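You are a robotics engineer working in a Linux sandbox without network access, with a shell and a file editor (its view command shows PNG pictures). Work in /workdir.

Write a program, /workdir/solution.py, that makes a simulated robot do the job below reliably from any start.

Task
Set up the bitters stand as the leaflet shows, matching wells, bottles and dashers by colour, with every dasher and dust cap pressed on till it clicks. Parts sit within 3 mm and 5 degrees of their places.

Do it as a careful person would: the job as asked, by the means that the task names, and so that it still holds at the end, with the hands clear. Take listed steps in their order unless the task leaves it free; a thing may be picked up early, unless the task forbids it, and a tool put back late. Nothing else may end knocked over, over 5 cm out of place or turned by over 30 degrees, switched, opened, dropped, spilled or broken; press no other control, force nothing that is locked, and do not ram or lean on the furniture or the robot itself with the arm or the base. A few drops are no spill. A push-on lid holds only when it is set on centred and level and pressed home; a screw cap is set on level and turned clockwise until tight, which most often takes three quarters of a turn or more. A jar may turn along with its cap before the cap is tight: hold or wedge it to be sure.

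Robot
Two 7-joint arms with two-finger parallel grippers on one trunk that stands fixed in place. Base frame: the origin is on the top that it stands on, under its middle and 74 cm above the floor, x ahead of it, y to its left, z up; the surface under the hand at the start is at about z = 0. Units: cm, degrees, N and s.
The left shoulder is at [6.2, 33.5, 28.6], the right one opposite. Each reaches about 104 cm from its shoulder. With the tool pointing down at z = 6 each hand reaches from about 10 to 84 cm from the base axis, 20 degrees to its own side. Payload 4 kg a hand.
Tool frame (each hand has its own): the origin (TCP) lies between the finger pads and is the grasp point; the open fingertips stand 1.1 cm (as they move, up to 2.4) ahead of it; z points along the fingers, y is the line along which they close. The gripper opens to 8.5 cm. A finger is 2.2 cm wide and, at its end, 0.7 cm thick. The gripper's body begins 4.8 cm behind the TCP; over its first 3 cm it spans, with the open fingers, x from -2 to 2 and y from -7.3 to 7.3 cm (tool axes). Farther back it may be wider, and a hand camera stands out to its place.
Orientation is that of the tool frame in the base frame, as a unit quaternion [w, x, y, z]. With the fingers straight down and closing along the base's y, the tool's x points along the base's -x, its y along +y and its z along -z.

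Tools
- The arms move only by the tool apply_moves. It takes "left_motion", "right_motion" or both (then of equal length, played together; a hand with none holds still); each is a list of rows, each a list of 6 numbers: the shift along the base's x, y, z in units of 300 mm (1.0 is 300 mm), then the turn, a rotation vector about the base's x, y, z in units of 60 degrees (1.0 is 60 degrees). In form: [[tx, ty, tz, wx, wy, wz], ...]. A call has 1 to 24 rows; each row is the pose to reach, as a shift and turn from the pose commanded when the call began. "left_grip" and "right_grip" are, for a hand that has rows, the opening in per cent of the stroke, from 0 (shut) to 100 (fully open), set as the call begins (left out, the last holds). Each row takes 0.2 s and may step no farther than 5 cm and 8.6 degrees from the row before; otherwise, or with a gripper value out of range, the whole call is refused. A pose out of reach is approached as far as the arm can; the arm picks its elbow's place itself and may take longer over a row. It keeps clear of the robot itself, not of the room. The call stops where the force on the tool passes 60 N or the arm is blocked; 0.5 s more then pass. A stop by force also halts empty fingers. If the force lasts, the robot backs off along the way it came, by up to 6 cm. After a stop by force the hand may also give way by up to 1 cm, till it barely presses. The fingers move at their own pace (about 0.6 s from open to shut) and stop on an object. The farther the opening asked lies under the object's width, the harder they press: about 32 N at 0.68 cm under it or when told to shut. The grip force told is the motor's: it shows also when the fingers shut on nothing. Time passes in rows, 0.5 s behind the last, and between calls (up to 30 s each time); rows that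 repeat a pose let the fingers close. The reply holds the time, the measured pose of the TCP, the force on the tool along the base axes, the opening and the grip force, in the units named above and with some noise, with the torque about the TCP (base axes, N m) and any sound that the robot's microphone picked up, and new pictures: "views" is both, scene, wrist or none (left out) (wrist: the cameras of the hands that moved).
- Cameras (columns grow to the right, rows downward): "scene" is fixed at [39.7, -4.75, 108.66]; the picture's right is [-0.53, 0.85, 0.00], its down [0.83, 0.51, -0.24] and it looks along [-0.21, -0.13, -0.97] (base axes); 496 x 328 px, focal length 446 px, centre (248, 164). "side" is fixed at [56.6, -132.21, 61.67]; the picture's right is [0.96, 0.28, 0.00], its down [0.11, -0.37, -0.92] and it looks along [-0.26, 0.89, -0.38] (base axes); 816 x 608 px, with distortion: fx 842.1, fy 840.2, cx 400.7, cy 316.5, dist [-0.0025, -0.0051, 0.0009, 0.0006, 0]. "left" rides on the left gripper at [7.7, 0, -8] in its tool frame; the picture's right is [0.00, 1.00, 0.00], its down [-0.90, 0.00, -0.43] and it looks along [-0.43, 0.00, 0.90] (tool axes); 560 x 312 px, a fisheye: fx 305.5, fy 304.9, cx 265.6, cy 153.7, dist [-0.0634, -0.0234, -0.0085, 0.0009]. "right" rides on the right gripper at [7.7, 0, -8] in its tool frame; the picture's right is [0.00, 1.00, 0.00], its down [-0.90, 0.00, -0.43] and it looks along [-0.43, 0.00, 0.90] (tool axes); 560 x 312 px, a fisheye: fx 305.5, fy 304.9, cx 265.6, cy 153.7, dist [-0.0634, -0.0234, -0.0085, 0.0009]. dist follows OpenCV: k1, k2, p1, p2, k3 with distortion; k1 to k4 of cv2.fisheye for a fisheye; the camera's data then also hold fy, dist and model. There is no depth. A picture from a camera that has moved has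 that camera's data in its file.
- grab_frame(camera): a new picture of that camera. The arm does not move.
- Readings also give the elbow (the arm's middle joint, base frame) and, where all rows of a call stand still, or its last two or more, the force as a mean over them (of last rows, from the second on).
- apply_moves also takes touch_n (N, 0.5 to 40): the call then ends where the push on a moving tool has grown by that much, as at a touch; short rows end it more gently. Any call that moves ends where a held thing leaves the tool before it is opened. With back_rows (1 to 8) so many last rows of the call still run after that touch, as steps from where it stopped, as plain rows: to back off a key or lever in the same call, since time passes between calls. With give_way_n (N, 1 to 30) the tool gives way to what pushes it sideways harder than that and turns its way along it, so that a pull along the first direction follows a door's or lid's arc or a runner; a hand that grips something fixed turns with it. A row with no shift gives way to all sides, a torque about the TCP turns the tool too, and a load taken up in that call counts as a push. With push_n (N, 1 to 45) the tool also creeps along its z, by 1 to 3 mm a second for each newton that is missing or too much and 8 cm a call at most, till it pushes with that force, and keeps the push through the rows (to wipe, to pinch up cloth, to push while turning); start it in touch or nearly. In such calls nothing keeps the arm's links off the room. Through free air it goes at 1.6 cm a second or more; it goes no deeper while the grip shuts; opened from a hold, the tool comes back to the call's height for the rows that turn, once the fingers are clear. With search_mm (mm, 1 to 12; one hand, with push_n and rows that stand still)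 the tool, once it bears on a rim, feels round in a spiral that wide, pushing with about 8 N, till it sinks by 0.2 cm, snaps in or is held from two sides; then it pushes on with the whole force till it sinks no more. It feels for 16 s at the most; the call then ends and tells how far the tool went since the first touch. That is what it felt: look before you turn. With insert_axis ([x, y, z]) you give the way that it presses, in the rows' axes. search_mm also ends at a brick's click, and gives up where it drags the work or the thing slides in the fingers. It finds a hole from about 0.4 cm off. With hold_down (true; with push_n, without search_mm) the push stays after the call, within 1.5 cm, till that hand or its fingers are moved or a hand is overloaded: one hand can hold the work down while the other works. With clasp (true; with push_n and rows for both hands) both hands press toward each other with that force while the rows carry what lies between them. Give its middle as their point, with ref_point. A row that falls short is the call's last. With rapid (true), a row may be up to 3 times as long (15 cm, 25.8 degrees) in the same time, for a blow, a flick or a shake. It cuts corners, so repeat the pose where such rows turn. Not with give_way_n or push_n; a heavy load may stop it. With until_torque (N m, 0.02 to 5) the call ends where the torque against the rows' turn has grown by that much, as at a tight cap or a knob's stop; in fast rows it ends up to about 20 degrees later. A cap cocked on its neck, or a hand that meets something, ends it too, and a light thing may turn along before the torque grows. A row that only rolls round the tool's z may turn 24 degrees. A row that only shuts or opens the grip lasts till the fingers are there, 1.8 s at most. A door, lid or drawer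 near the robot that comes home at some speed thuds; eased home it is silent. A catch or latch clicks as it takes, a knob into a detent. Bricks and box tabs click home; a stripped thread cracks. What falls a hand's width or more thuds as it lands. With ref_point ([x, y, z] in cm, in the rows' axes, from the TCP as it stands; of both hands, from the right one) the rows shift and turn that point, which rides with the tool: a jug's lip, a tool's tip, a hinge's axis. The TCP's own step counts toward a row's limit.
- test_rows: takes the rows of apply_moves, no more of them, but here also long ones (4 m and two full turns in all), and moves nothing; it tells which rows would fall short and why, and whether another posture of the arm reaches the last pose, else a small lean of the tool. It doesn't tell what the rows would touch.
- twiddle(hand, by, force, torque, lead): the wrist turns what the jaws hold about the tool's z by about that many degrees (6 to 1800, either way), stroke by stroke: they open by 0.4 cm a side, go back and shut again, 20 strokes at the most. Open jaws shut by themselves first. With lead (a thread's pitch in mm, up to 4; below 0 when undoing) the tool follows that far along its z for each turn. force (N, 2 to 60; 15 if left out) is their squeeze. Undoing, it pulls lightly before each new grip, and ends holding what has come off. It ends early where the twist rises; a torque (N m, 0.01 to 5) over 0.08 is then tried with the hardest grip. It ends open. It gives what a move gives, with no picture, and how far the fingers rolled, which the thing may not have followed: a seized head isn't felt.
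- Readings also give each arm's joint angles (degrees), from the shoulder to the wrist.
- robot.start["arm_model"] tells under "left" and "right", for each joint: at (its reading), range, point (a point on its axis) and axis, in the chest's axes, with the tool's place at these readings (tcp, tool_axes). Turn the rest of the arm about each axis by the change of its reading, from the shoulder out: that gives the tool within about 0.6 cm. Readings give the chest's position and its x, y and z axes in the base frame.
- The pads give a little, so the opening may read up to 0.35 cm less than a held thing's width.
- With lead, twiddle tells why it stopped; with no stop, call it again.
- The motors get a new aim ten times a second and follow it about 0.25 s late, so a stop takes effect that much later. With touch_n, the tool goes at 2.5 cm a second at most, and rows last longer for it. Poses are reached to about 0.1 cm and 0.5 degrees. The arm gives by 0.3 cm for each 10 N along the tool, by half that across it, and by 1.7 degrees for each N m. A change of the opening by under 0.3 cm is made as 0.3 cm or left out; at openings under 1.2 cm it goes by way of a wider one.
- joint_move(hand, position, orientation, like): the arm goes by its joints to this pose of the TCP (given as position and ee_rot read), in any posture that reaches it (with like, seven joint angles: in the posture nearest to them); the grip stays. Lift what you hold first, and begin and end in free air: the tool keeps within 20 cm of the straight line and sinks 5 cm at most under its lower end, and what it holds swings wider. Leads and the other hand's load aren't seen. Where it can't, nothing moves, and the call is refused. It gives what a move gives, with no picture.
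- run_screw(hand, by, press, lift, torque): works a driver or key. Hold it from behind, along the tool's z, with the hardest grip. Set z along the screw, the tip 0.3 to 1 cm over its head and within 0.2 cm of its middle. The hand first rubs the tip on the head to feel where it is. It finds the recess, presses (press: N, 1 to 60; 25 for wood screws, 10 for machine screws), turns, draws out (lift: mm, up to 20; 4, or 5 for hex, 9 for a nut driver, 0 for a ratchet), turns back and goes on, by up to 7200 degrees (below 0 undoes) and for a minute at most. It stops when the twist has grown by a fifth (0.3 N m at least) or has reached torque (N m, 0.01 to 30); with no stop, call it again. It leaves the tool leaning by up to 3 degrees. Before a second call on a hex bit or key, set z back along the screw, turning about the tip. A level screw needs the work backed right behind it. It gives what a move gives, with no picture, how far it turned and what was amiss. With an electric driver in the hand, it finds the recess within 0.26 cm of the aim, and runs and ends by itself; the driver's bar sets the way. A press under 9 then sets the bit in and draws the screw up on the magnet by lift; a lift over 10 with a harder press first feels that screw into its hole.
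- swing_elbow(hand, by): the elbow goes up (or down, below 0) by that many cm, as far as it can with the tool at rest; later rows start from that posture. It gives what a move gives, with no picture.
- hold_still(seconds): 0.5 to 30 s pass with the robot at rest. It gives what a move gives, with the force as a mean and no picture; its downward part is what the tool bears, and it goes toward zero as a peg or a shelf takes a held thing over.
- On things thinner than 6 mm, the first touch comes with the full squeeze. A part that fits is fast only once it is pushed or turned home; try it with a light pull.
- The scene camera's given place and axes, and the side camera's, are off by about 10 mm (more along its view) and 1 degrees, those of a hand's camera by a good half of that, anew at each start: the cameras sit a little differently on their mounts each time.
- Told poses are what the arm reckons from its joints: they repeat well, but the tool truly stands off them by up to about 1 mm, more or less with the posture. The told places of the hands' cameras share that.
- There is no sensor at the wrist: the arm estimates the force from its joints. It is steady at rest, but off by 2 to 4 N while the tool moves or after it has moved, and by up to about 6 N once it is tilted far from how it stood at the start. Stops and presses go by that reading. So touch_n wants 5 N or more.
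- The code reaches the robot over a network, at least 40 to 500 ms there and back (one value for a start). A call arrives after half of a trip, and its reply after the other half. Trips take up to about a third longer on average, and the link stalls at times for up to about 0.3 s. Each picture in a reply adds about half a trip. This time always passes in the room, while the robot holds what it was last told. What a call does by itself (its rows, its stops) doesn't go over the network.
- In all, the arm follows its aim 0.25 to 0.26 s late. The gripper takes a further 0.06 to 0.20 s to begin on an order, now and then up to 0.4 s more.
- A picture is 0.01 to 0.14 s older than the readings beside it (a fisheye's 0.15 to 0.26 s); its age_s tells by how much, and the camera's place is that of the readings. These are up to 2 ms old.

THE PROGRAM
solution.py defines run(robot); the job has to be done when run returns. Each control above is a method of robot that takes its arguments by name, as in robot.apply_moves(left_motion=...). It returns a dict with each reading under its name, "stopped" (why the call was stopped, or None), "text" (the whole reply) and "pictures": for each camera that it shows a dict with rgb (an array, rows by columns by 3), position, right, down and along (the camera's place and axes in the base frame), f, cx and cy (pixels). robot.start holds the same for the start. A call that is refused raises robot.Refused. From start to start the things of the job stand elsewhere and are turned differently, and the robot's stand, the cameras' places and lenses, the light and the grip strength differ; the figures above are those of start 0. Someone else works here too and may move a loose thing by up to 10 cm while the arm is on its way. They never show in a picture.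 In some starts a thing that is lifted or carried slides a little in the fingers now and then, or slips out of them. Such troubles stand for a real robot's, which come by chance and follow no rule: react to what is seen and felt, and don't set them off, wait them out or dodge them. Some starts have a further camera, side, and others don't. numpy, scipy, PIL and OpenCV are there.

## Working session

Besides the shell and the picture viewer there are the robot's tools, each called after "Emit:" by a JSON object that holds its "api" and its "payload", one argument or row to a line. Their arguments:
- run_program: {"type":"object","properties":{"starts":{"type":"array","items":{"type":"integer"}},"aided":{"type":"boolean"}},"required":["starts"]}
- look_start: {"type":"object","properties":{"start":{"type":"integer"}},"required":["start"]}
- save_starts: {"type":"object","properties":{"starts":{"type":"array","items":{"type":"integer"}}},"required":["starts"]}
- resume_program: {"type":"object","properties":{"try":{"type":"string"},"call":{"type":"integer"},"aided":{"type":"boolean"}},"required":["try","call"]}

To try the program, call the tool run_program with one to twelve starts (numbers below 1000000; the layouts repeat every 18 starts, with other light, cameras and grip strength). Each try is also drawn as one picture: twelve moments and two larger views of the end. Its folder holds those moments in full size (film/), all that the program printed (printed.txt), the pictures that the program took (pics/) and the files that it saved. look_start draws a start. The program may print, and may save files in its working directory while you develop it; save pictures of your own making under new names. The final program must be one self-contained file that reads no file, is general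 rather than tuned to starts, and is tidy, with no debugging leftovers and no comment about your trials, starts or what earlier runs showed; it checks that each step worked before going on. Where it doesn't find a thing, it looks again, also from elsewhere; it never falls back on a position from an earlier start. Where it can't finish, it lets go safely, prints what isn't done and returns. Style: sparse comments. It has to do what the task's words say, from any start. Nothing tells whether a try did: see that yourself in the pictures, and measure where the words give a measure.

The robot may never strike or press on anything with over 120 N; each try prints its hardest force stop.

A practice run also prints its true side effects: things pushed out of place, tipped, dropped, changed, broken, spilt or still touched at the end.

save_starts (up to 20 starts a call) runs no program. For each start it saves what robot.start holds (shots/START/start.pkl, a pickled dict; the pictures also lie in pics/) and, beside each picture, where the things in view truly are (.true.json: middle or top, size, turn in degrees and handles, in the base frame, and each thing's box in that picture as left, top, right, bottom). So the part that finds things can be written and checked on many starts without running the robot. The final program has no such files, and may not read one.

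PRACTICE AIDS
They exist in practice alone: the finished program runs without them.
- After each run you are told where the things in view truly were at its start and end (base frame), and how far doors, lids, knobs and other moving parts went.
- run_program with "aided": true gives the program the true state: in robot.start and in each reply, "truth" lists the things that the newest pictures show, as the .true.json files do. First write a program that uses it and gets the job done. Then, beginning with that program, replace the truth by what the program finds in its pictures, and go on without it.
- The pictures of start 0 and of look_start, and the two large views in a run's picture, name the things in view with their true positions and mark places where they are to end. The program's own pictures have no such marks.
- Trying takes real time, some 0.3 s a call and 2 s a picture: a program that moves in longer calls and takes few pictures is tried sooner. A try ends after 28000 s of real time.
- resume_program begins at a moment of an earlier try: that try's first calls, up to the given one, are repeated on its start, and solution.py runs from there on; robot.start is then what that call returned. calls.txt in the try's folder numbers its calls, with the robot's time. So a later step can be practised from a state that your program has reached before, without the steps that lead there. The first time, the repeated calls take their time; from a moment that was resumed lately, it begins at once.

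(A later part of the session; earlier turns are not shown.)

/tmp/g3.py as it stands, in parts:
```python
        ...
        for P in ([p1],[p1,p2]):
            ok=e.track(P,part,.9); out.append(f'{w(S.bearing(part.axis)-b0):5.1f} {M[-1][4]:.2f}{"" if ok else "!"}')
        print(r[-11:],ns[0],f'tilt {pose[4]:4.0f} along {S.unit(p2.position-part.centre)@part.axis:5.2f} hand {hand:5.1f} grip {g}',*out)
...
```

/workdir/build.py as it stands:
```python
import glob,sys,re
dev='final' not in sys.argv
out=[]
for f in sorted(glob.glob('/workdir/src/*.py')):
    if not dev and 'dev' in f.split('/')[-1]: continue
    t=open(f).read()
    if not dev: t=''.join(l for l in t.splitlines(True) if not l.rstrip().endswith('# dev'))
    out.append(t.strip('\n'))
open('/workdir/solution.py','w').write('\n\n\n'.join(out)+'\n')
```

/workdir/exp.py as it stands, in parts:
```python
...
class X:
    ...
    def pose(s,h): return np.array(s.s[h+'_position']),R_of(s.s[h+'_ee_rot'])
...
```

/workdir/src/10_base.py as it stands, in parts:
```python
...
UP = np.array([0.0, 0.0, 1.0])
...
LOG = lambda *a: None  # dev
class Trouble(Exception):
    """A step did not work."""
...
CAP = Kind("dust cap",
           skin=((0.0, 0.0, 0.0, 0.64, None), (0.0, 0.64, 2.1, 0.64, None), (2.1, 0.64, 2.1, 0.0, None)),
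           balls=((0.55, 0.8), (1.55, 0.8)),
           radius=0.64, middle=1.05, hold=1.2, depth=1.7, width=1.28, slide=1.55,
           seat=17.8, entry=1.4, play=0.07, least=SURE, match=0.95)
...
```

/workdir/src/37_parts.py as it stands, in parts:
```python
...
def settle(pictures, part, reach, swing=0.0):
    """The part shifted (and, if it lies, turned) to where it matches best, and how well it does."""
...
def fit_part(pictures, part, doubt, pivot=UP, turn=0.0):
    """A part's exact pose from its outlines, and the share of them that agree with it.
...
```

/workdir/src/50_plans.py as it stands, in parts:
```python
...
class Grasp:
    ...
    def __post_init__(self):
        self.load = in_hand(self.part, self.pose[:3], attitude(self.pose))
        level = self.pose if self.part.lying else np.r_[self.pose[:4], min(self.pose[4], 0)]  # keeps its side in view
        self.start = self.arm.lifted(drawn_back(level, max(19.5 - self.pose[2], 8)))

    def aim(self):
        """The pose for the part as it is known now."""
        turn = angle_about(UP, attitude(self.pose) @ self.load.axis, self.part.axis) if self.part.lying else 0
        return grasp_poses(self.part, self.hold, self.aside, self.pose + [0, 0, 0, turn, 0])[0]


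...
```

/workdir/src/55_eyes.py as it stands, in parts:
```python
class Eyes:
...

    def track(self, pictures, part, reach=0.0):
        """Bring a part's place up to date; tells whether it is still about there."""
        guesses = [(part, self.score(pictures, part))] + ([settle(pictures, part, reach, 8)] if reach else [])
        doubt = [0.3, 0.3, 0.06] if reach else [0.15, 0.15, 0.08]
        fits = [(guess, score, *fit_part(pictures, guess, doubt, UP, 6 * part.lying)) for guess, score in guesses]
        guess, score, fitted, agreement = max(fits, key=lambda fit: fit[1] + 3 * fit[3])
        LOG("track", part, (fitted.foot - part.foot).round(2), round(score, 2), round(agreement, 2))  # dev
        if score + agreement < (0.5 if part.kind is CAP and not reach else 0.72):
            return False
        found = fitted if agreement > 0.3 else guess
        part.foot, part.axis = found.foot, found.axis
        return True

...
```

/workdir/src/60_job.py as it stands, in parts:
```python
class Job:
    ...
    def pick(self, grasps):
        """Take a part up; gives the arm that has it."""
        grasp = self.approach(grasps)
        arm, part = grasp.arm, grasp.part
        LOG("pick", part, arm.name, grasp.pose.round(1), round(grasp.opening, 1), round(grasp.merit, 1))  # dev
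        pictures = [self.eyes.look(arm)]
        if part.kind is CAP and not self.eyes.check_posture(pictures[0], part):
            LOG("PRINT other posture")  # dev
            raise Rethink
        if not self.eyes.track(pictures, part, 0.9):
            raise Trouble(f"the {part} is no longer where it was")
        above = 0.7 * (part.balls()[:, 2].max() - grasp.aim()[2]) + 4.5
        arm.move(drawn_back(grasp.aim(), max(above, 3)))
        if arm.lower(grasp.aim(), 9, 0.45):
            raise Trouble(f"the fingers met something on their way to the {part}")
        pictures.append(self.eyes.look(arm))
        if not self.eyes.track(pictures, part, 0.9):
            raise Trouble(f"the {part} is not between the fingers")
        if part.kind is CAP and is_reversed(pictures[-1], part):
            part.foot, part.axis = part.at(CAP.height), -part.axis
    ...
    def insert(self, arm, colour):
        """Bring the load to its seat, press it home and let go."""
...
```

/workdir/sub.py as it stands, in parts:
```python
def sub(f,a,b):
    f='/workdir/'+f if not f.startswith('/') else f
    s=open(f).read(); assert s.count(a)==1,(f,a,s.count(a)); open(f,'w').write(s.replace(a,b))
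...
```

View /workdir/v/a.png

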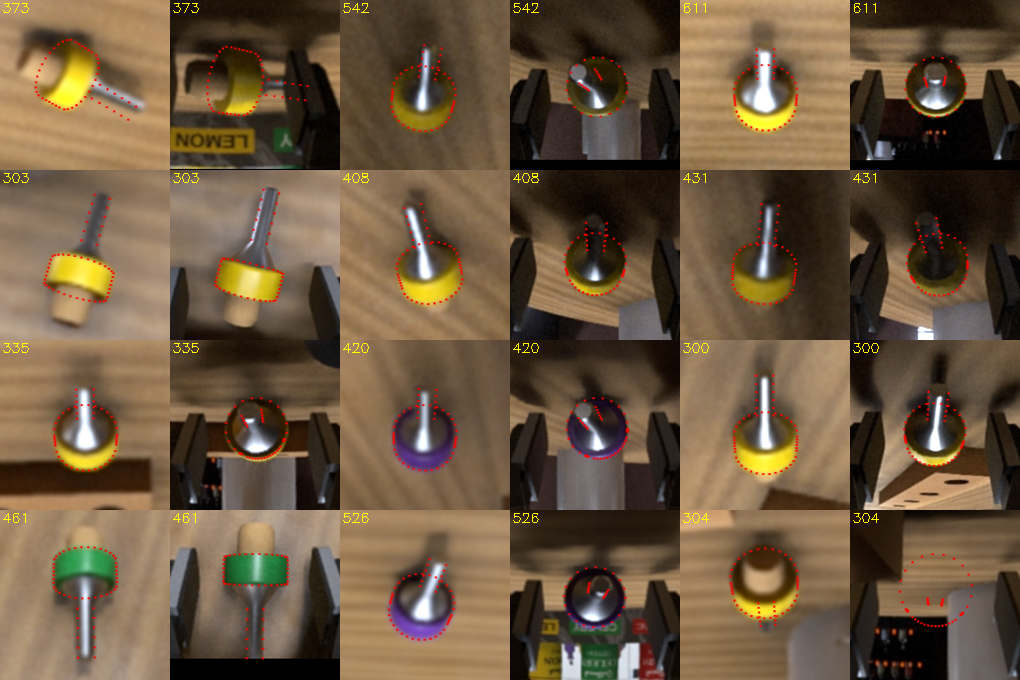

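```bash
cd /workdir && cat > /tmp/p6.py <<'E'
import sys; sys.path.insert(0,'/workdir')
from sub import *
f='src/55_eyes.py'
sub(f,'def track(self, pictures, part, reach=0.0):','def track(self, pictures, part, reach=0.0, swing=0.0):')
sub(f,'settle(pictures, part, reach, 8)','settle(pictures, part, reach, swing)')
sub(f,'''        fits = [(guess, score, *fit_part(pictures, guess, doubt, UP, 6 * part.lying)) for guess, score in guesses]
''','''        turn = min(swing, 6) * part.lying
        fits = [(guess, score, *fit_part(pictures, guess, doubt, UP, turn)) for guess, score in guesses]
''')
sub(f,'(0.5 if part.kind is CAP and not reach else 0.72)','(0.72 if reach else 0.55)')
f='src/50_plans.py'
sub(f,'''        level = self.pose if self.part.lying else np.r_[self.pose[:4], min(self.pose[4], 0)]  # keeps its side in view
''','''        level = np.r_[self.pose[:4], (max if self.part.lying else min)(self.pose[4], 0)]  # keeps its side in view
''')
f='src/60_job.py'
sub(f,'''        if not self.eyes.track(pictures, part, 0.9):
            raise Trouble(f"the {part} is no longer where it was")
''','''        if not self.eyes.track(pictures, part, 0.9, 40):
            raise Trouble(f"the {part} is no longer where it was")
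        if abs(grasp.aim()[3] - grasp.pose[3]) > 12:
            LOG("PRINT turned")  # dev
            raise Rethink
''')
E
python3 /tmp/p6.py; sed -i 's/ok=e.track(P,part,.9);/ok=e.track(P,part,.9,40 if len(P)==1 else 0);/' /tmp/g3.py; ./py /tmp/g3.py 0 039_start93 039_start97 037_start89 039_start98 | cut -c1-100; (./py /tmp/t11.py 18 21 25 26 28 > /tmp/o1 & ./py /tmp/t11.py 30 35 > /tmp/o2; wait); cat /tmp/o1 /tmp/o2; python3 build.py
```

```text
039_start93 347 tilt   15 along  0.36 hand -28.7 grip 2.88   1.0 0.92   1.0 0.74
039_start93 373 tilt  -30 along -0.33 hand -43.3 grip 0.0  27.3 0.74  27.3 0.47
039_start93 421 tilt    0 along -0.09 hand  13.7 grip 5.88  -1.1 0.70  -1.1 0.62
039_start93 450 tilt   15 along -0.01 hand -14.1 grip 5.88   0.8 0.92   0.8 0.75
039_start93 478 tilt  -15 along  0.65 hand -38.8 grip 3.08  -2.5 0.66  -2.5 0.67
039_start93 499 tilt    0 along  0.50 hand  -1.5 grip 2.88  38.7 0.66  38.7 0.55
039_start93 542 tilt  -45 along  0.99 hand -11.0 grip 2.76  -4.2 0.58  -4.2 0.59
039_start93 589 tilt  -15 along  0.81 hand   2.9 grip 2.68   4.5 0.77   4.5 0.74
039_start93 611 tilt  -45 along  0.99 hand  -1.1 grip 2.64   2.2 0.68   2.2 0.54
039_start97 303 tilt   30 along  0.14 hand  13.8 grip 2.83  -1.0 0.77  -1.0 0.69
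039_start97 329 tilt   15 along  0.45 hand   0.9 grip 2.81 -14.3 0.89 -14.3 0.63
039_start97 352 tilt   15 along -0.47 hand -30.1 grip 2.83 -15.1 0.94 -15.1 0.73
039_start97 379 tilt   15 along  0.41 hand -16.0 grip 2.83  14.2 0.96  14.2 0.73
039_start97 408 tilt  -30 along  0.93 hand  26.3 grip 2.73  27.3 0.62  27.3 0.55
039_start97 431 tilt  -30 along  0.92 hand  -8.5 grip 2.73  -3.5 0.75  -3.5 0.70
037_start89 401 tilt    0 along -0.61 hand   0.8 grip 2.65   0.5 0.83   0.5 0.62
037_start89 431 tilt    0 along -0.62 hand   0.1 grip 2.81  -0.2 0.79  -0.2 0.74
037_start89 461 tilt   45 along  0.09 hand   1.4 grip 2.65  -2.8 0.83  -2.8 0.68
037_start89 526 tilt  -45 along  0.99 hand  -7.5 grip 2.65   1.3 0.68   1.3 0.63
039_start98 301 tilt   30 along  0.25 hand -12.9 grip 2.8   1.9 0.68   1.9 0.54
039_start98 353 tilt  -30 along  0.91 hand   8.9 grip 2.8  -0.4 0.70  -0.4 0.64
039_start98 377 tilt  -30 along  0.91 hand   6.9 grip 2.8  -8.3 0.72  -8.3 0.72
039_start98 406 tilt    0 along -0.68 hand  -7.9 grip 2.67  -9.0 0.47  -9.0 0.46
039_start98 429 tilt  -15 along -0.81 hand  -3.3 grip 2.65  -3.4 0.75  -3.4 0.61
039_start98 456 tilt  -45 along  0.99 hand  -2.6 grip 2.67  -2.7 0.70  -2.7 0.65
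18 t10 80 l0/9.9 l-30/9.5 r0/9.9 r0/10.7 l0/9.7 l0/11.1 r0/9.6 r-15/10.2 r0/10.9 r0/10.9 r0/10.6 r0/11.0
21 t11 82 r0/11.1 r-15/10.3 r-30/8.6 r0/10.8 l0/9.7 l0/11.1 [r-30>60 [ 50 -34] ] r0/10.0 l0/10.1 l0/10.9 l-15/9.6 r-15/8.8 r-15/10.2
25 t12 96 r0/11.1 r-15/10.1 r0/10.4 r0/10.7 l0/10.1 l0/11.1 [l30>120 [ 38 -30] lie] [r-45>45 [ 45 -31] ] l-15/10.2 l0/11.1 l0/9.6 l0/10.7 l-15/10.3 l0/11.1
26 t10 82 r0/11.1 r-15/10.3 r-15/9.5 r-15/10.3 l-15/9.2 l0/11.1 [r-30>60 [ 49 -43] ] r0/10.0 r-15/10.2 r-15/9.7 r-15/10.2 r-15/10.2 r-15/10.2
28 t12 20 r-15/10.3 r-15/10.3 l0/10.1 l0/11.1 l0/11.0 l0/10.4 l-15/10.3 [r-30>60 [ 43 -18] ] l0/11.1 r0/9.9 r0/10.6 r-15/9.8 l0/9.5
30 t15 494 r0/11.1 r0/11.0 r0/10.9 r0/10.7 [l0>-90 [ 21 -11] lie] [r-45>45 [21  3] ] r0/10.8 [l0>-90 [ 21 -11] lie] [r-45>45 [21  3] ] r0/10.8 r-15/10.1 l-15/9.0 r-15/9.2 r-15/10.2 r-15/10.0 r-15/10.1
35 t14 2 r-15/10.2 r0/11.1 l0/10.1 l0/10.6 l-30/9.4 [r30>120 [ 38 -10] lie] [r-45>45 [ 38 -10] ] l0/11.1 l-15/9.8 [r45>135 [ 38 -10] lie] [r-45>45 [ 38 -10] ] l0/11.1 l0/10.3 l-30/9.6 l-15/9.8 l0/10.2
```

```bash
cd /workdir && ls src && python3 build.py && wc -l solution.py && ls runs | tail -5 && cat resume.txt 2>/dev/null
```

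```text
10_base.py
20_arm.py
30_picture.py
35_fixtures.py
37_parts.py
40_room.py
45_routes.py
50_plans.py
55_eyes.py
60_job.py
90_dev.py
1929 solution.py
039_start102
039_start89
039_start93
039_start97
039_start98
/workdir/runs/034_start61/state_0387.pkl
```

```bash
cd /workdir && cat src/90_dev.py && cat src/60_job.py
```

```text
import pickle, time, traceback, os, glob, copy
np.set_printoptions(precision=2, suppress=True, linewidth=200)
class Spy:
    def __init__(s, robot):
        s.r, s.n, s.t, s.Refused = robot, 0, 0.0, robot.Refused
        s.start = robot.start
    def __getattr__(s, name):
        f = getattr(s.r, name)
        def call(**k):
            s.n += 1
            r = f(**k); s.t = r.get("t", s.t)
            odd = [l for l in r["text"].splitlines() if l.startswith("heard") or "leant" in l]
            if name == "apply_moves" and JOB.room.wall is not None:
                for a in JOB.arms:
                    d = JOB.room.wall[1] - np.dot(r[a.name + "_elbow"], JOB.room.wall[0])
                    if d < 3 and a.name + "_motion" in k: LOG("elbow near wall", a.name, r[a.name + "_elbow"], round(d, 1))
            if r.get("stopped") and "as much as was asked" not in r["stopped"]: odd.append(r["stopped"])
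            if odd and name != "test_rows": LOG(name, *odd)
            if name == "test_rows" and "fall short" in r["text"]: LOG("test_rows", r["text"][:150].replace("\n", " "))
            return r
        return call
def LOG(*a):
    with open("log.txt", "a") as f: _print(f"[{SPY.n} {SPY.t:.0f}s]", *a, file=f)
_print = print
def print(*a):
    _print(f"[{SPY.n}]", *a); LOG("PRINT", *a)
def _state(job):
    r = job.room
    parts = [(p.kind.name, p.colour, p.foot, p.axis, next((c for (k, c), q in r.home.items() if q is p), None)) for p in r.parts]
    return dict(stand=r.stand, block=r.block, leaflet=r.leaflet, wall=r.wall, clutter=r.clutter, tall=r.tall, bare=r.bare, parts=parts,
                arms=[(a.mount, a.gain) for a in job.arms], busy=job.busy and job.busy.name, model=SPY.start["arm_model"], t=SPY.t, n=SPY.n)
_step, _look, _run = Job.step, Eyes.look, run
def step(job, kind):
    pickle.dump(_state(job), open(f"state_{SPY.n:04d}.pkl", "wb")); t0 = time.process_time()
    _step(job, kind)
Job.step = step
def look(eyes, arm):
    p = _look(eyes, arm); pickle.dump((_state(JOB), arm.opening, arm.load and (arm.load.kind.name, arm.load.colour, arm.load.foot, arm.load.axis)), open(f"pics/{SPY.n:03d}.pkl" if os.path.isdir("pics") else f"look_{SPY.n:03d}.pkl", "wb"))
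    return p
Eyes.look = look
_init = Job.__init__
def init(job, robot):
    global JOB; JOB = job; _init(job, robot)
Job.__init__ = init
def run(robot):
    global SPY; SPY = Spy(robot); t0 = time.time()
    if robot.start["t"] > 1:
        st = pickle.load(open(open("/workdir/resume.txt").read().strip(), "rb")); SPY.n = st["n"]
        SPY.start = dict(SPY.hold_still(seconds=0.5), arm_model=st["model"])
        _prepare = Job.prepare
        def prepare(job):
            if job.calibrated: return _prepare(job)
            job.calibrated = True
            r = job.room; K = {k.name: k for k in KINDS}
            for k in "stand block leaflet wall clutter bare tall".split(): setattr(r, k, st.get(k, r.tall))
            for kind, colour, foot, axis, well in st["parts"]:
                r.parts.append(Part(K[kind], colour, foot, axis))
                if well: r.home[K[kind], well] = r.parts[-1]; r.pressed.add((K[kind], well))
            for a, (m, g) in zip(job.arms, st["arms"]):
                a.mount, a.gain = m, g
                if a.name == st["busy"]: job.busy = a
            r.settle_arms()
        Job.prepare = prepare
    try: _run(SPY)
    except Exception as e:
        print("CRASH", repr(e), [(f.name, f.lineno) for f in traceback.extract_tb(e.__traceback__)][-5:]); LOG(traceback.format_exc())
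    print(f"end: home {len(JOB.room.home)}, sim {SPY.t:.0f}s real {time.time() - t0:.0f}s cpu {time.process_time():.0f}s")
class Job:
    def __init__(self, robot):
        self.arms = [Arm(robot, name) for name in ("left", "right")]
        self.room = Room(self.arms)
        self.eyes, self.planner = Eyes(robot, self.room), Planner(self.room)
        self.busy = None  # the arm at work; the other one is in its berth
        self.calibrated = False
        self.rounds = 0

    def travel(self, arm, goal, floor=19.0, opening=None):
        width = arm.opening if opening is None else opening
        for leg in Router(self.room, arm, goal, width).legs(floor):
            if np.ptp(leg, axis=0).max() > 0.02:
                arm.follow(between(leg, 3.2 if arm.load else 4.4), grip=opening)
                opening = None
        if opening is not None:
            arm.grip(opening)

    def park(self, arm):
        if length(self.room.berths[arm][:3] - arm.pose[:3]) > 5:
            with contextlib.suppress(NoWay):
                self.travel(arm, self.room.berths[arm])

    def use(self, arm):
        self.park(self.arms[arm is self.arms[0]])
        self.busy = arm

    def views(self, arm, poses):
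        """Pictures from those of some poses that the arm can get to."""
        pictures = []
        for pose in poses:
            pose = arm.lifted(arm.unwound(pose))
            if arm.slack(pose) > 0 and self.room.gaps(arm, pose[None], self.room.obstacles(arm), STROKE)[0] > 1.5:
                self.use(arm)
                with contextlib.suppress(NoWay):
                    self.travel(arm, pose, opening=STROKE)
                    pictures.append(self.eyes.look(arm))
        return pictures

    def first_look(self):
        """Turn each hand round above the table, to find the stand and the leaflet."""
        pictures = [self.eyes.look(arm) for arm in self.arms]
        for arm in self.arms:
            arm.move(arm.lifted(shifted(arm.pose, [-6 * (0 < self.rounds < 3), 0, 0]), 37))
            arm.untangle()
        for tilt, turns in ((0, [45, 135, 225, 315]), (15, [90, 180, 270])):
            for arm in self.arms:
                azimuth = arm.azimuth(arm.pose)
                for turn in turns[::1 if arm.pose[3] - azimuth < 180 else -1]:
                    with contextlib.suppress(NoWay):
                        arm.move(np.r_[arm.pose[:3], azimuth + turn, tilt])
                    pictures.append(self.eyes.look(arm))
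                arm.gain = wood_gain([p.data["rgb"] for p in pictures if p.arm is arm])
            if self.eyes.find_fixtures(pictures):
                return pictures
        self.rounds += 1
        raise Trouble("the stand and its leaflet are not to be seen")

    def over_stand(self, arm, shots):
        stand = self.room.stand
        azimuth = bearing(np.r_[stand[:2], 0] - arm.shoulder)
        return [np.r_[placed(stand, [[along, 0, height]])[0], azimuth + turn, 0] for along, height, turn in shots]

    def over_table(self, arm, spread=(1, 1)):
        """Poses that show the arm's side of the table, other ones each time."""
        side = np.sign(arm.shoulder[1])
        shift = [5 * np.sin(self.rounds * 2.0), 8 * np.sin(self.rounds * 1.3), 0, 50 * self.rounds, 0]
        poses = np.array([(52, 20, 36, 200, 0), (38, 24, 34, 180, 0), (38, 28, 32, 270, 0), (28, 6, 30, 120, 0)])
        return (poses + shift) * [spread[0], spread[1] * side, 1, side, 1]

    def calibrate(self, pictures):
        """Fit each hand's camera to the stand's rings, seen from all round."""
        shots = [(0, 24, 40), (5, 18, 110), (-5, 24, 180), (-5, 18, 250), (5, 24, 320)]
        for arm in self.arms[::-1]:
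            pictures += self.views(arm, [*self.over_table(arm), *self.over_stand(arm, shots)])
            if not self.eyes.track_stand([p for p in pictures if p.arm is arm], arm=arm):
                raise Trouble(f"the {arm.name} camera cannot be fitted to the stand")
        self.room.tall = find_tall_things(pictures, self.room.veil(pictures))
        self.calibrated = True
        return pictures

    def survey(self, pictures):
        """Look round, farther afield each time, till all parts are found."""
        for spread in ((1, 1), (1.2, 1.9), (0.6, 0.5)):
            if pictures and self.eyes.take_stock(pictures):
                return
            self.rounds += 1
            for arm in sorted(self.arms, key=lambda arm: arm is not self.busy):
                over_stand = self.over_stand(arm, [(0, 27, 90 + 70 * self.rounds)])
                pictures += self.views(arm, [*self.over_table(arm, spread), *over_stand])
        self.eyes.take_stock(pictures, leniency=0.12)

    def approach(self, grasps):
        """Go to the start of the first of some grasps that the arm has a way to."""
        for grasp in grasps[:30:5]:
            self.planner.tried.append(grasp)
            self.use(grasp.arm)
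            with contextlib.suppress(NoWay):
                self.travel(grasp.arm, grasp.start, opening=grasp.opening)
                if grasp.arm.can_follow(between([grasp.start, drawn_back(grasp.pose, 6), grasp.pose], 3.0)):
                    return grasp
        raise Trouble(f"there is no way to the {grasps[0].part}")

    def pick(self, grasps):
        """Take a part up; gives the arm that has it."""
        grasp = self.approach(grasps)
        arm, part = grasp.arm, grasp.part
        LOG("pick", part, arm.name, grasp.pose.round(1), round(grasp.opening, 1), round(grasp.merit, 1))  # dev
        pictures = [self.eyes.look(arm)]
        if part.kind is CAP and not self.eyes.check_posture(pictures[0], part):
            LOG("PRINT other posture")  # dev
            raise Rethink
        if not self.eyes.track(pictures, part, 0.9, 40):
            raise Trouble(f"the {part} is no longer where it was")
        if abs(grasp.aim()[3] - grasp.pose[3]) > 12:
            LOG("PRINT turned")  # dev
            raise Rethink
        above = 0.7 * (part.balls()[:, 2].max() - grasp.aim()[2]) + 4.5
        arm.move(drawn_back(grasp.aim(), max(above, 3)))
        if arm.lower(grasp.aim(), 9, 0.45):
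            raise Trouble(f"the fingers met something on their way to the {part}")
        pictures.append(self.eyes.look(arm))
        if not self.eyes.track(pictures, part, 0.9):
            raise Trouble(f"the {part} is not between the fingers")
        if part.kind is CAP and is_reversed(pictures[-1], part):
            part.foot, part.axis = part.at(CAP.height), -part.axis
            arm.move(drawn_back(arm.pose, 5), 1.5)
            LOG("PRINT reversed")  # dev
            raise Rethink
        if abs(grasp.aim() - arm.pose)[:3].max() > 0.08:
            arm.move(grasp.aim(), 0.3)
        load = in_hand(part, arm.tcp, arm.axes)
        arm.grip(0, pressing=True)
        LOG("grip", arm.opening, arm.read("gripper_force"), load.foot.round(2))  # dev
        if arm.opening < SHUT or abs(arm.opening - load.width) > 0.25 and not grasp.rough:
            arm.grip(grasp.opening, pressing=True)
            raise Trouble(f"the fingers did not close on the {part}")
        axis = unit(load.axis * [1, 0, 1])
        arm.load = load if load.endwise else replace(load, foot=load.at(grasp.hold) * [1, 0, 1] - grasp.hold * axis, axis=axis)
        self.room.parts.remove(part)
        arm.move(shifted(arm.pose, 2.5 * UP), 1.0)
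        return arm

    def carry(self, arm, poses, rise):
        """Bring the load over the first of some poses that the arm has a way to."""
        for pose in poses[:12:2]:
            with contextlib.suppress(NoWay):
                self.travel(arm, shifted(pose, rise * UP), floor=0)
                if arm.can_follow(between([arm.pose, pose], 3.0)):
                    return pose
        raise NoWay(f"there is no way to carry the {arm.load}")

    def release(self, arm):
        """Open the fingers and lift them off the part."""
        part, width, arm.load = arm.carried(), arm.opening, None
        self.room.parts.append(part)
        arm.grip(width + 1.6, pressing=True)
        if width > 2 * BOTTLE.radius - 0.5:
            arm.move(drawn_back(arm.pose, 6), 1.5)
        arm.move(shifted(arm.pose, (6 if part.kind is DASHER else 4) * UP), 1.5)
        return part

    def set_down(self, arm, spot, yaw=None):
        """Stand the load on a spot, or lay it there with the tool at a yaw."""
        lying = yaw is not None
        poses = self.planner.placing(arm, arm.load, spot, lying=lying)[0]
        if lying:
            poses = poses[np.argsort(abs((poses[:, 3] - yaw + 180) % 360 - 180))]
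        yaw = self.carry(arm, poses, 3)[3]
        picture = self.eyes.look(arm)
        self.eyes.check_load(picture)
        if not self.eyes.is_bare(picture, spot):
            raise NoWay(f"the spot for the {arm.load} is not free")
        pose = set_poses(arm.load, spot, yaw, lying)[0]
        arm.move(shifted(pose, 1.2 * UP), 1.0)
        if not any(arm.lower(shifted(pose, -depth * UP), 5, 0.08) for depth in (1, 2.5, 4)):
            raise Trouble(f"the {arm.load} did not come to rest")
        LOG("set down", arm.tcp[2] - pose[2], arm.push())  # dev
        arm.move(shifted(arm.pose, 0.02 * UP), pressing=True)
        part = self.release(arm)
        part.axis = unit(part.axis * [1, 1, 0]) if lying else UP
        part.foot[2] = part.kind.radius * lying

    def put_away(self, arm):
        """Set the load down wherever there is room."""
        ways = [None, arm.pose[3]] if abs(upright_tilt(arm.load)) < MOST_TILT else [arm.pose[3]]
        for yaw, spot in itertools.product(ways, itertools.islice(self.planner.free_spots(arm.tcp), 8)):
            with contextlib.suppress(NoWay):
                return self.set_down(arm, spot, yaw)
        raise Trouble(f"there is no room for the {arm.load}")

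    def target(self, pictures, kind, colour):
        """Where a part's foot is to go, from a look at what takes it."""
        under = self.room.stack(colour)[-1:]
        if not any(self.eyes.track(pictures, part) for part in under) and not self.eyes.track_stand(pictures):
            raise Trouble("the stand is no longer where it was")
        return np.r_[under[0].foot[:2], kind.seat] if under else self.room.seat(kind, colour)

    def insert(self, arm, colour):
        """Bring the load to its seat, press it home and let go."""
        room, kind = self.room, arm.load.kind
        poses = self.planner.placing(arm, arm.load, room.seat(kind, colour), room.stack(colour))[0]
        yaw = self.carry(arm, poses, kind.entry + 5.5)[3]
        pictures = []
        for rise in (0.9, 0.6):
            pictures.append(self.eyes.look(arm))
            self.eyes.check_load(pictures[-1])
            pose = set_poses(arm.load, self.target(pictures, kind, colour), yaw)[0]
            arm.move(shifted(pose, (kind.entry + rise) * UP), 1.5)
        room.pressed.discard((kind, colour))
        arm.clicks = 0
        short = self.feel_in(arm, pose)
        if kind is not BOTTLE and short < 0.85 and self.press(arm, (20, 23, 26)):
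            room.pressed.add((kind, colour))
        elif short > (kind.entry - 0.55 if kind is BOTTLE else 0.4):
            arm.move(shifted(pose, (kind.entry + 2) * UP), 1.0)
            raise Trouble(f"the {arm.load} did not go in")
        arm.move(shifted(arm.pose, 0.025 * max(arm.push(), 0) * UP), pressing=True)
        room.home[kind, colour] = part = self.release(arm)
        part.foot[2], part.axis = kind.seat, UP
        if not self.eyes.track([self.eyes.look(arm)], part):
            raise Trouble(f"the {part} does not show in its seat")

    def feel_in(self, arm, pose):
        """Lower the load into its seat, trying round about where it lands on the rim; tells how far short it stays."""
        kind = arm.load.kind
        rings = [r * 1.3 * kind.play * heading(pose[3] + np.arange(0, 360, 60 / r)) for r in (1, 2, 3)]
        for hop in np.vstack([0 * UP, *rings]):
            aim = shifted(pose, hop)
            if hop.any():
                arm.move(shifted(arm.pose, 0.35 * UP), pressing=True)
                arm.move(np.r_[aim[:2], arm.pose[2:]])
            touched = arm.lower(shifted(aim, -1.2 * UP), 6, 0.11)
            LOG("feel", hop[:2].round(2), "dz", round(arm.tcp[2] - pose[2], 2), arm.read("contact_force"), (arm.tcp - aim[:3])[:2].round(2))  # dev
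            if not touched:
                break
            if arm.tcp[2] - pose[2] < kind.entry - 0.55:
                return arm.tcp[2] - pose[2]
        return np.inf

    def press(self, arm, forces):
        """Push down with one force after the other, till it clicks; tells whether it did."""
        for force in forces:
            if not arm.clicks:
                start = np.r_[arm.pose[:2], arm.aim[2], arm.pose[3:]]
                goal = shifted(start, -(0.08 + 0.035 * max(force - arm.push(), 0)) * UP)
                arm.follow(np.linspace(start, goal, 6)[1:], pressing=True)
                LOG("press", force, arm.read("contact_force"), arm.tcp[2], arm.clicks)  # dev
        return arm.clicks > 0

    def press_home(self, seat):
        """Press on the top of a part that sits loose in its seat, with the shut fingertips."""
        part = self.room.home[seat]
        below_tips = replace(part, foot=(FINGERTIP + part.kind.height) * UP, axis=-UP)
        for arm in sorted(self.arms, key=lambda arm: arm is not self.busy):
            for pose in self.planner.placing(arm, below_tips, part.foot, self.room.stack(seat[1]))[0][:1]:
                self.use(arm)
                self.travel(arm, shifted(pose, 4 * UP), opening=3.0)
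                self.eyes.track([self.eyes.look(arm)], part)
                pose[:2] = part.foot[:2]
                arm.move(shifted(pose, 2.0 * UP), 0.5, grip=0)
                arm.clicks = 0
                seated = arm.lower(shifted(pose, -0.6 * UP), 7, 0.12) and arm.tcp[2] < pose[2] + 0.9
                clicked = seated and self.press(arm, (22, 28, 34))
                arm.move(shifted(pose, 3 * UP), 1.0)
                if not seated:
                    raise Trouble(f"the {part} is not in its seat")
                if not clicked:
                    print(f"The {part} was pressed firmly, but no click was heard.")
                return self.room.pressed.add(seat)
        raise Trouble(f"the {part} is out of reach")

    def shift(self, part, wanted):
        """Move a part to a free spot, if there is a way to."""
        for grasp, spot, yaw in self.planner.shift(part, wanted):
            LOG("shift", part, spot, yaw)  # dev
            self.set_down(self.pick([grasp]), spot, yaw)
            return True
        return False

    def fittings(self, part, colour):
        return self.planner.fittings(part, self.room.seat(part.kind, colour), self.room.stack(colour), self.busy)

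    def step(self, kind):
        """Fit one part of a kind, or else make way for that."""
        room = self.room
        parts = list(filter(room.over_stand, room.loose(kind))) or room.loose(kind)
        pairs = [(part, room.wanting(kind)[0] if kind is CAP else part.colour) for part in parts]
        if not pairs:
            raise Trouble(f"a {kind.name} is missing")
        ways = [(grasps, colour) for part, colour in pairs if (grasps := self.fittings(part, colour))]
        if ways:
            grasps, colour = max(ways, key=lambda way: way[0][0].merit)
            if grasps[0].merit > 5 or len(ways) == len(pairs):
                return self.insert(self.pick(grasps), colour)
        for part, colour in pairs:
            if self.shift(part, lambda moved: self.fittings(moved, colour)):
                return
        for other in room.loose():
            if any(0 < length(other.centre - part.centre) < 12 for part, _ in pairs) and self.shift(other, bool):
                return
        raise Trouble(f"no {kind.name} is within reach")

    def recover(self):
        """Put down what is in the fingers and take the hands up."""
        for arm in self.arms:
            arm.reply = arm.robot.hold_still(seconds=1)
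            arm.sync()
            arm.lift_elbow()
            if arm.load and arm.opening > SHUT:
                self.put_away(arm)
            arm.load = None
            if arm.pose[2] < 19:
                arm.move(drawn_back(arm.pose, 5), 1.5, pressing=True)

    def prepare(self):
        if self.calibrated:
            self.recover()
        self.survey([] if self.calibrated else self.calibrate(self.first_look()))

    def assemble(self):
        room, idle = self.room, 0
        while room.unpressed() or any(map(room.wanting, KINDS)):
            fitted = len(room.home)
            if room.unpressed():
                self.press_home(room.unpressed()[0])
            else:
                with contextlib.suppress(Rethink):
                    self.step(next(filter(room.wanting, KINDS)))
            idle = idle + 1 if len(room.home) == fitted else 0
            if idle > MOST_SHIFTS:
                raise Trouble("moving the parts about does not help")
        pictures = self.views(self.busy, self.over_stand(self.busy, [(0, 30, 90), (0, 30, 180), (0, 30, 270)]))
        if pictures and not (self.eyes.track_stand(pictures) and self.eyes.check_stand(pictures)):
            raise Trouble("the stand does not look as it should")

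    def work(self):
        setbacks = most = 0
        while setbacks < MOST_SETBACKS:
            try:
                self.prepare()
                return self.assemble()
            except Trouble as trouble:
                print(f"Setback: {trouble}.")
                setbacks = 1 if len(self.room.home) > most else setbacks + 1
                most = max(most, len(self.room.home))
                for arm in self.arms:
                    arm.sync()

    def finish(self):
        """Let go, get the hands clear and tell what is left to do."""
        for arm in self.arms if self.calibrated else ():
            with contextlib.suppress(Trouble):
                if arm.load:
                    self.recover()
            with contextlib.suppress(Trouble):
                if arm.load:
                    arm.lower(np.r_[arm.pose[:2], FINGERTIP, arm.pose[3:]], 6, 0.4)
                    self.release(arm)
                self.park(arm)
        for kind in KINDS:
            for colour in self.room.wanting(kind):
                print(f"Not done: the {kind.name} for the {colour} well.")
        for kind, colour in self.room.unpressed():
            print(f"Not done: the {kind.name} on the {colour} bottle is not pressed home.")


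def run(robot):
    job = Job(robot)
    job.work()
    job.finish()
```

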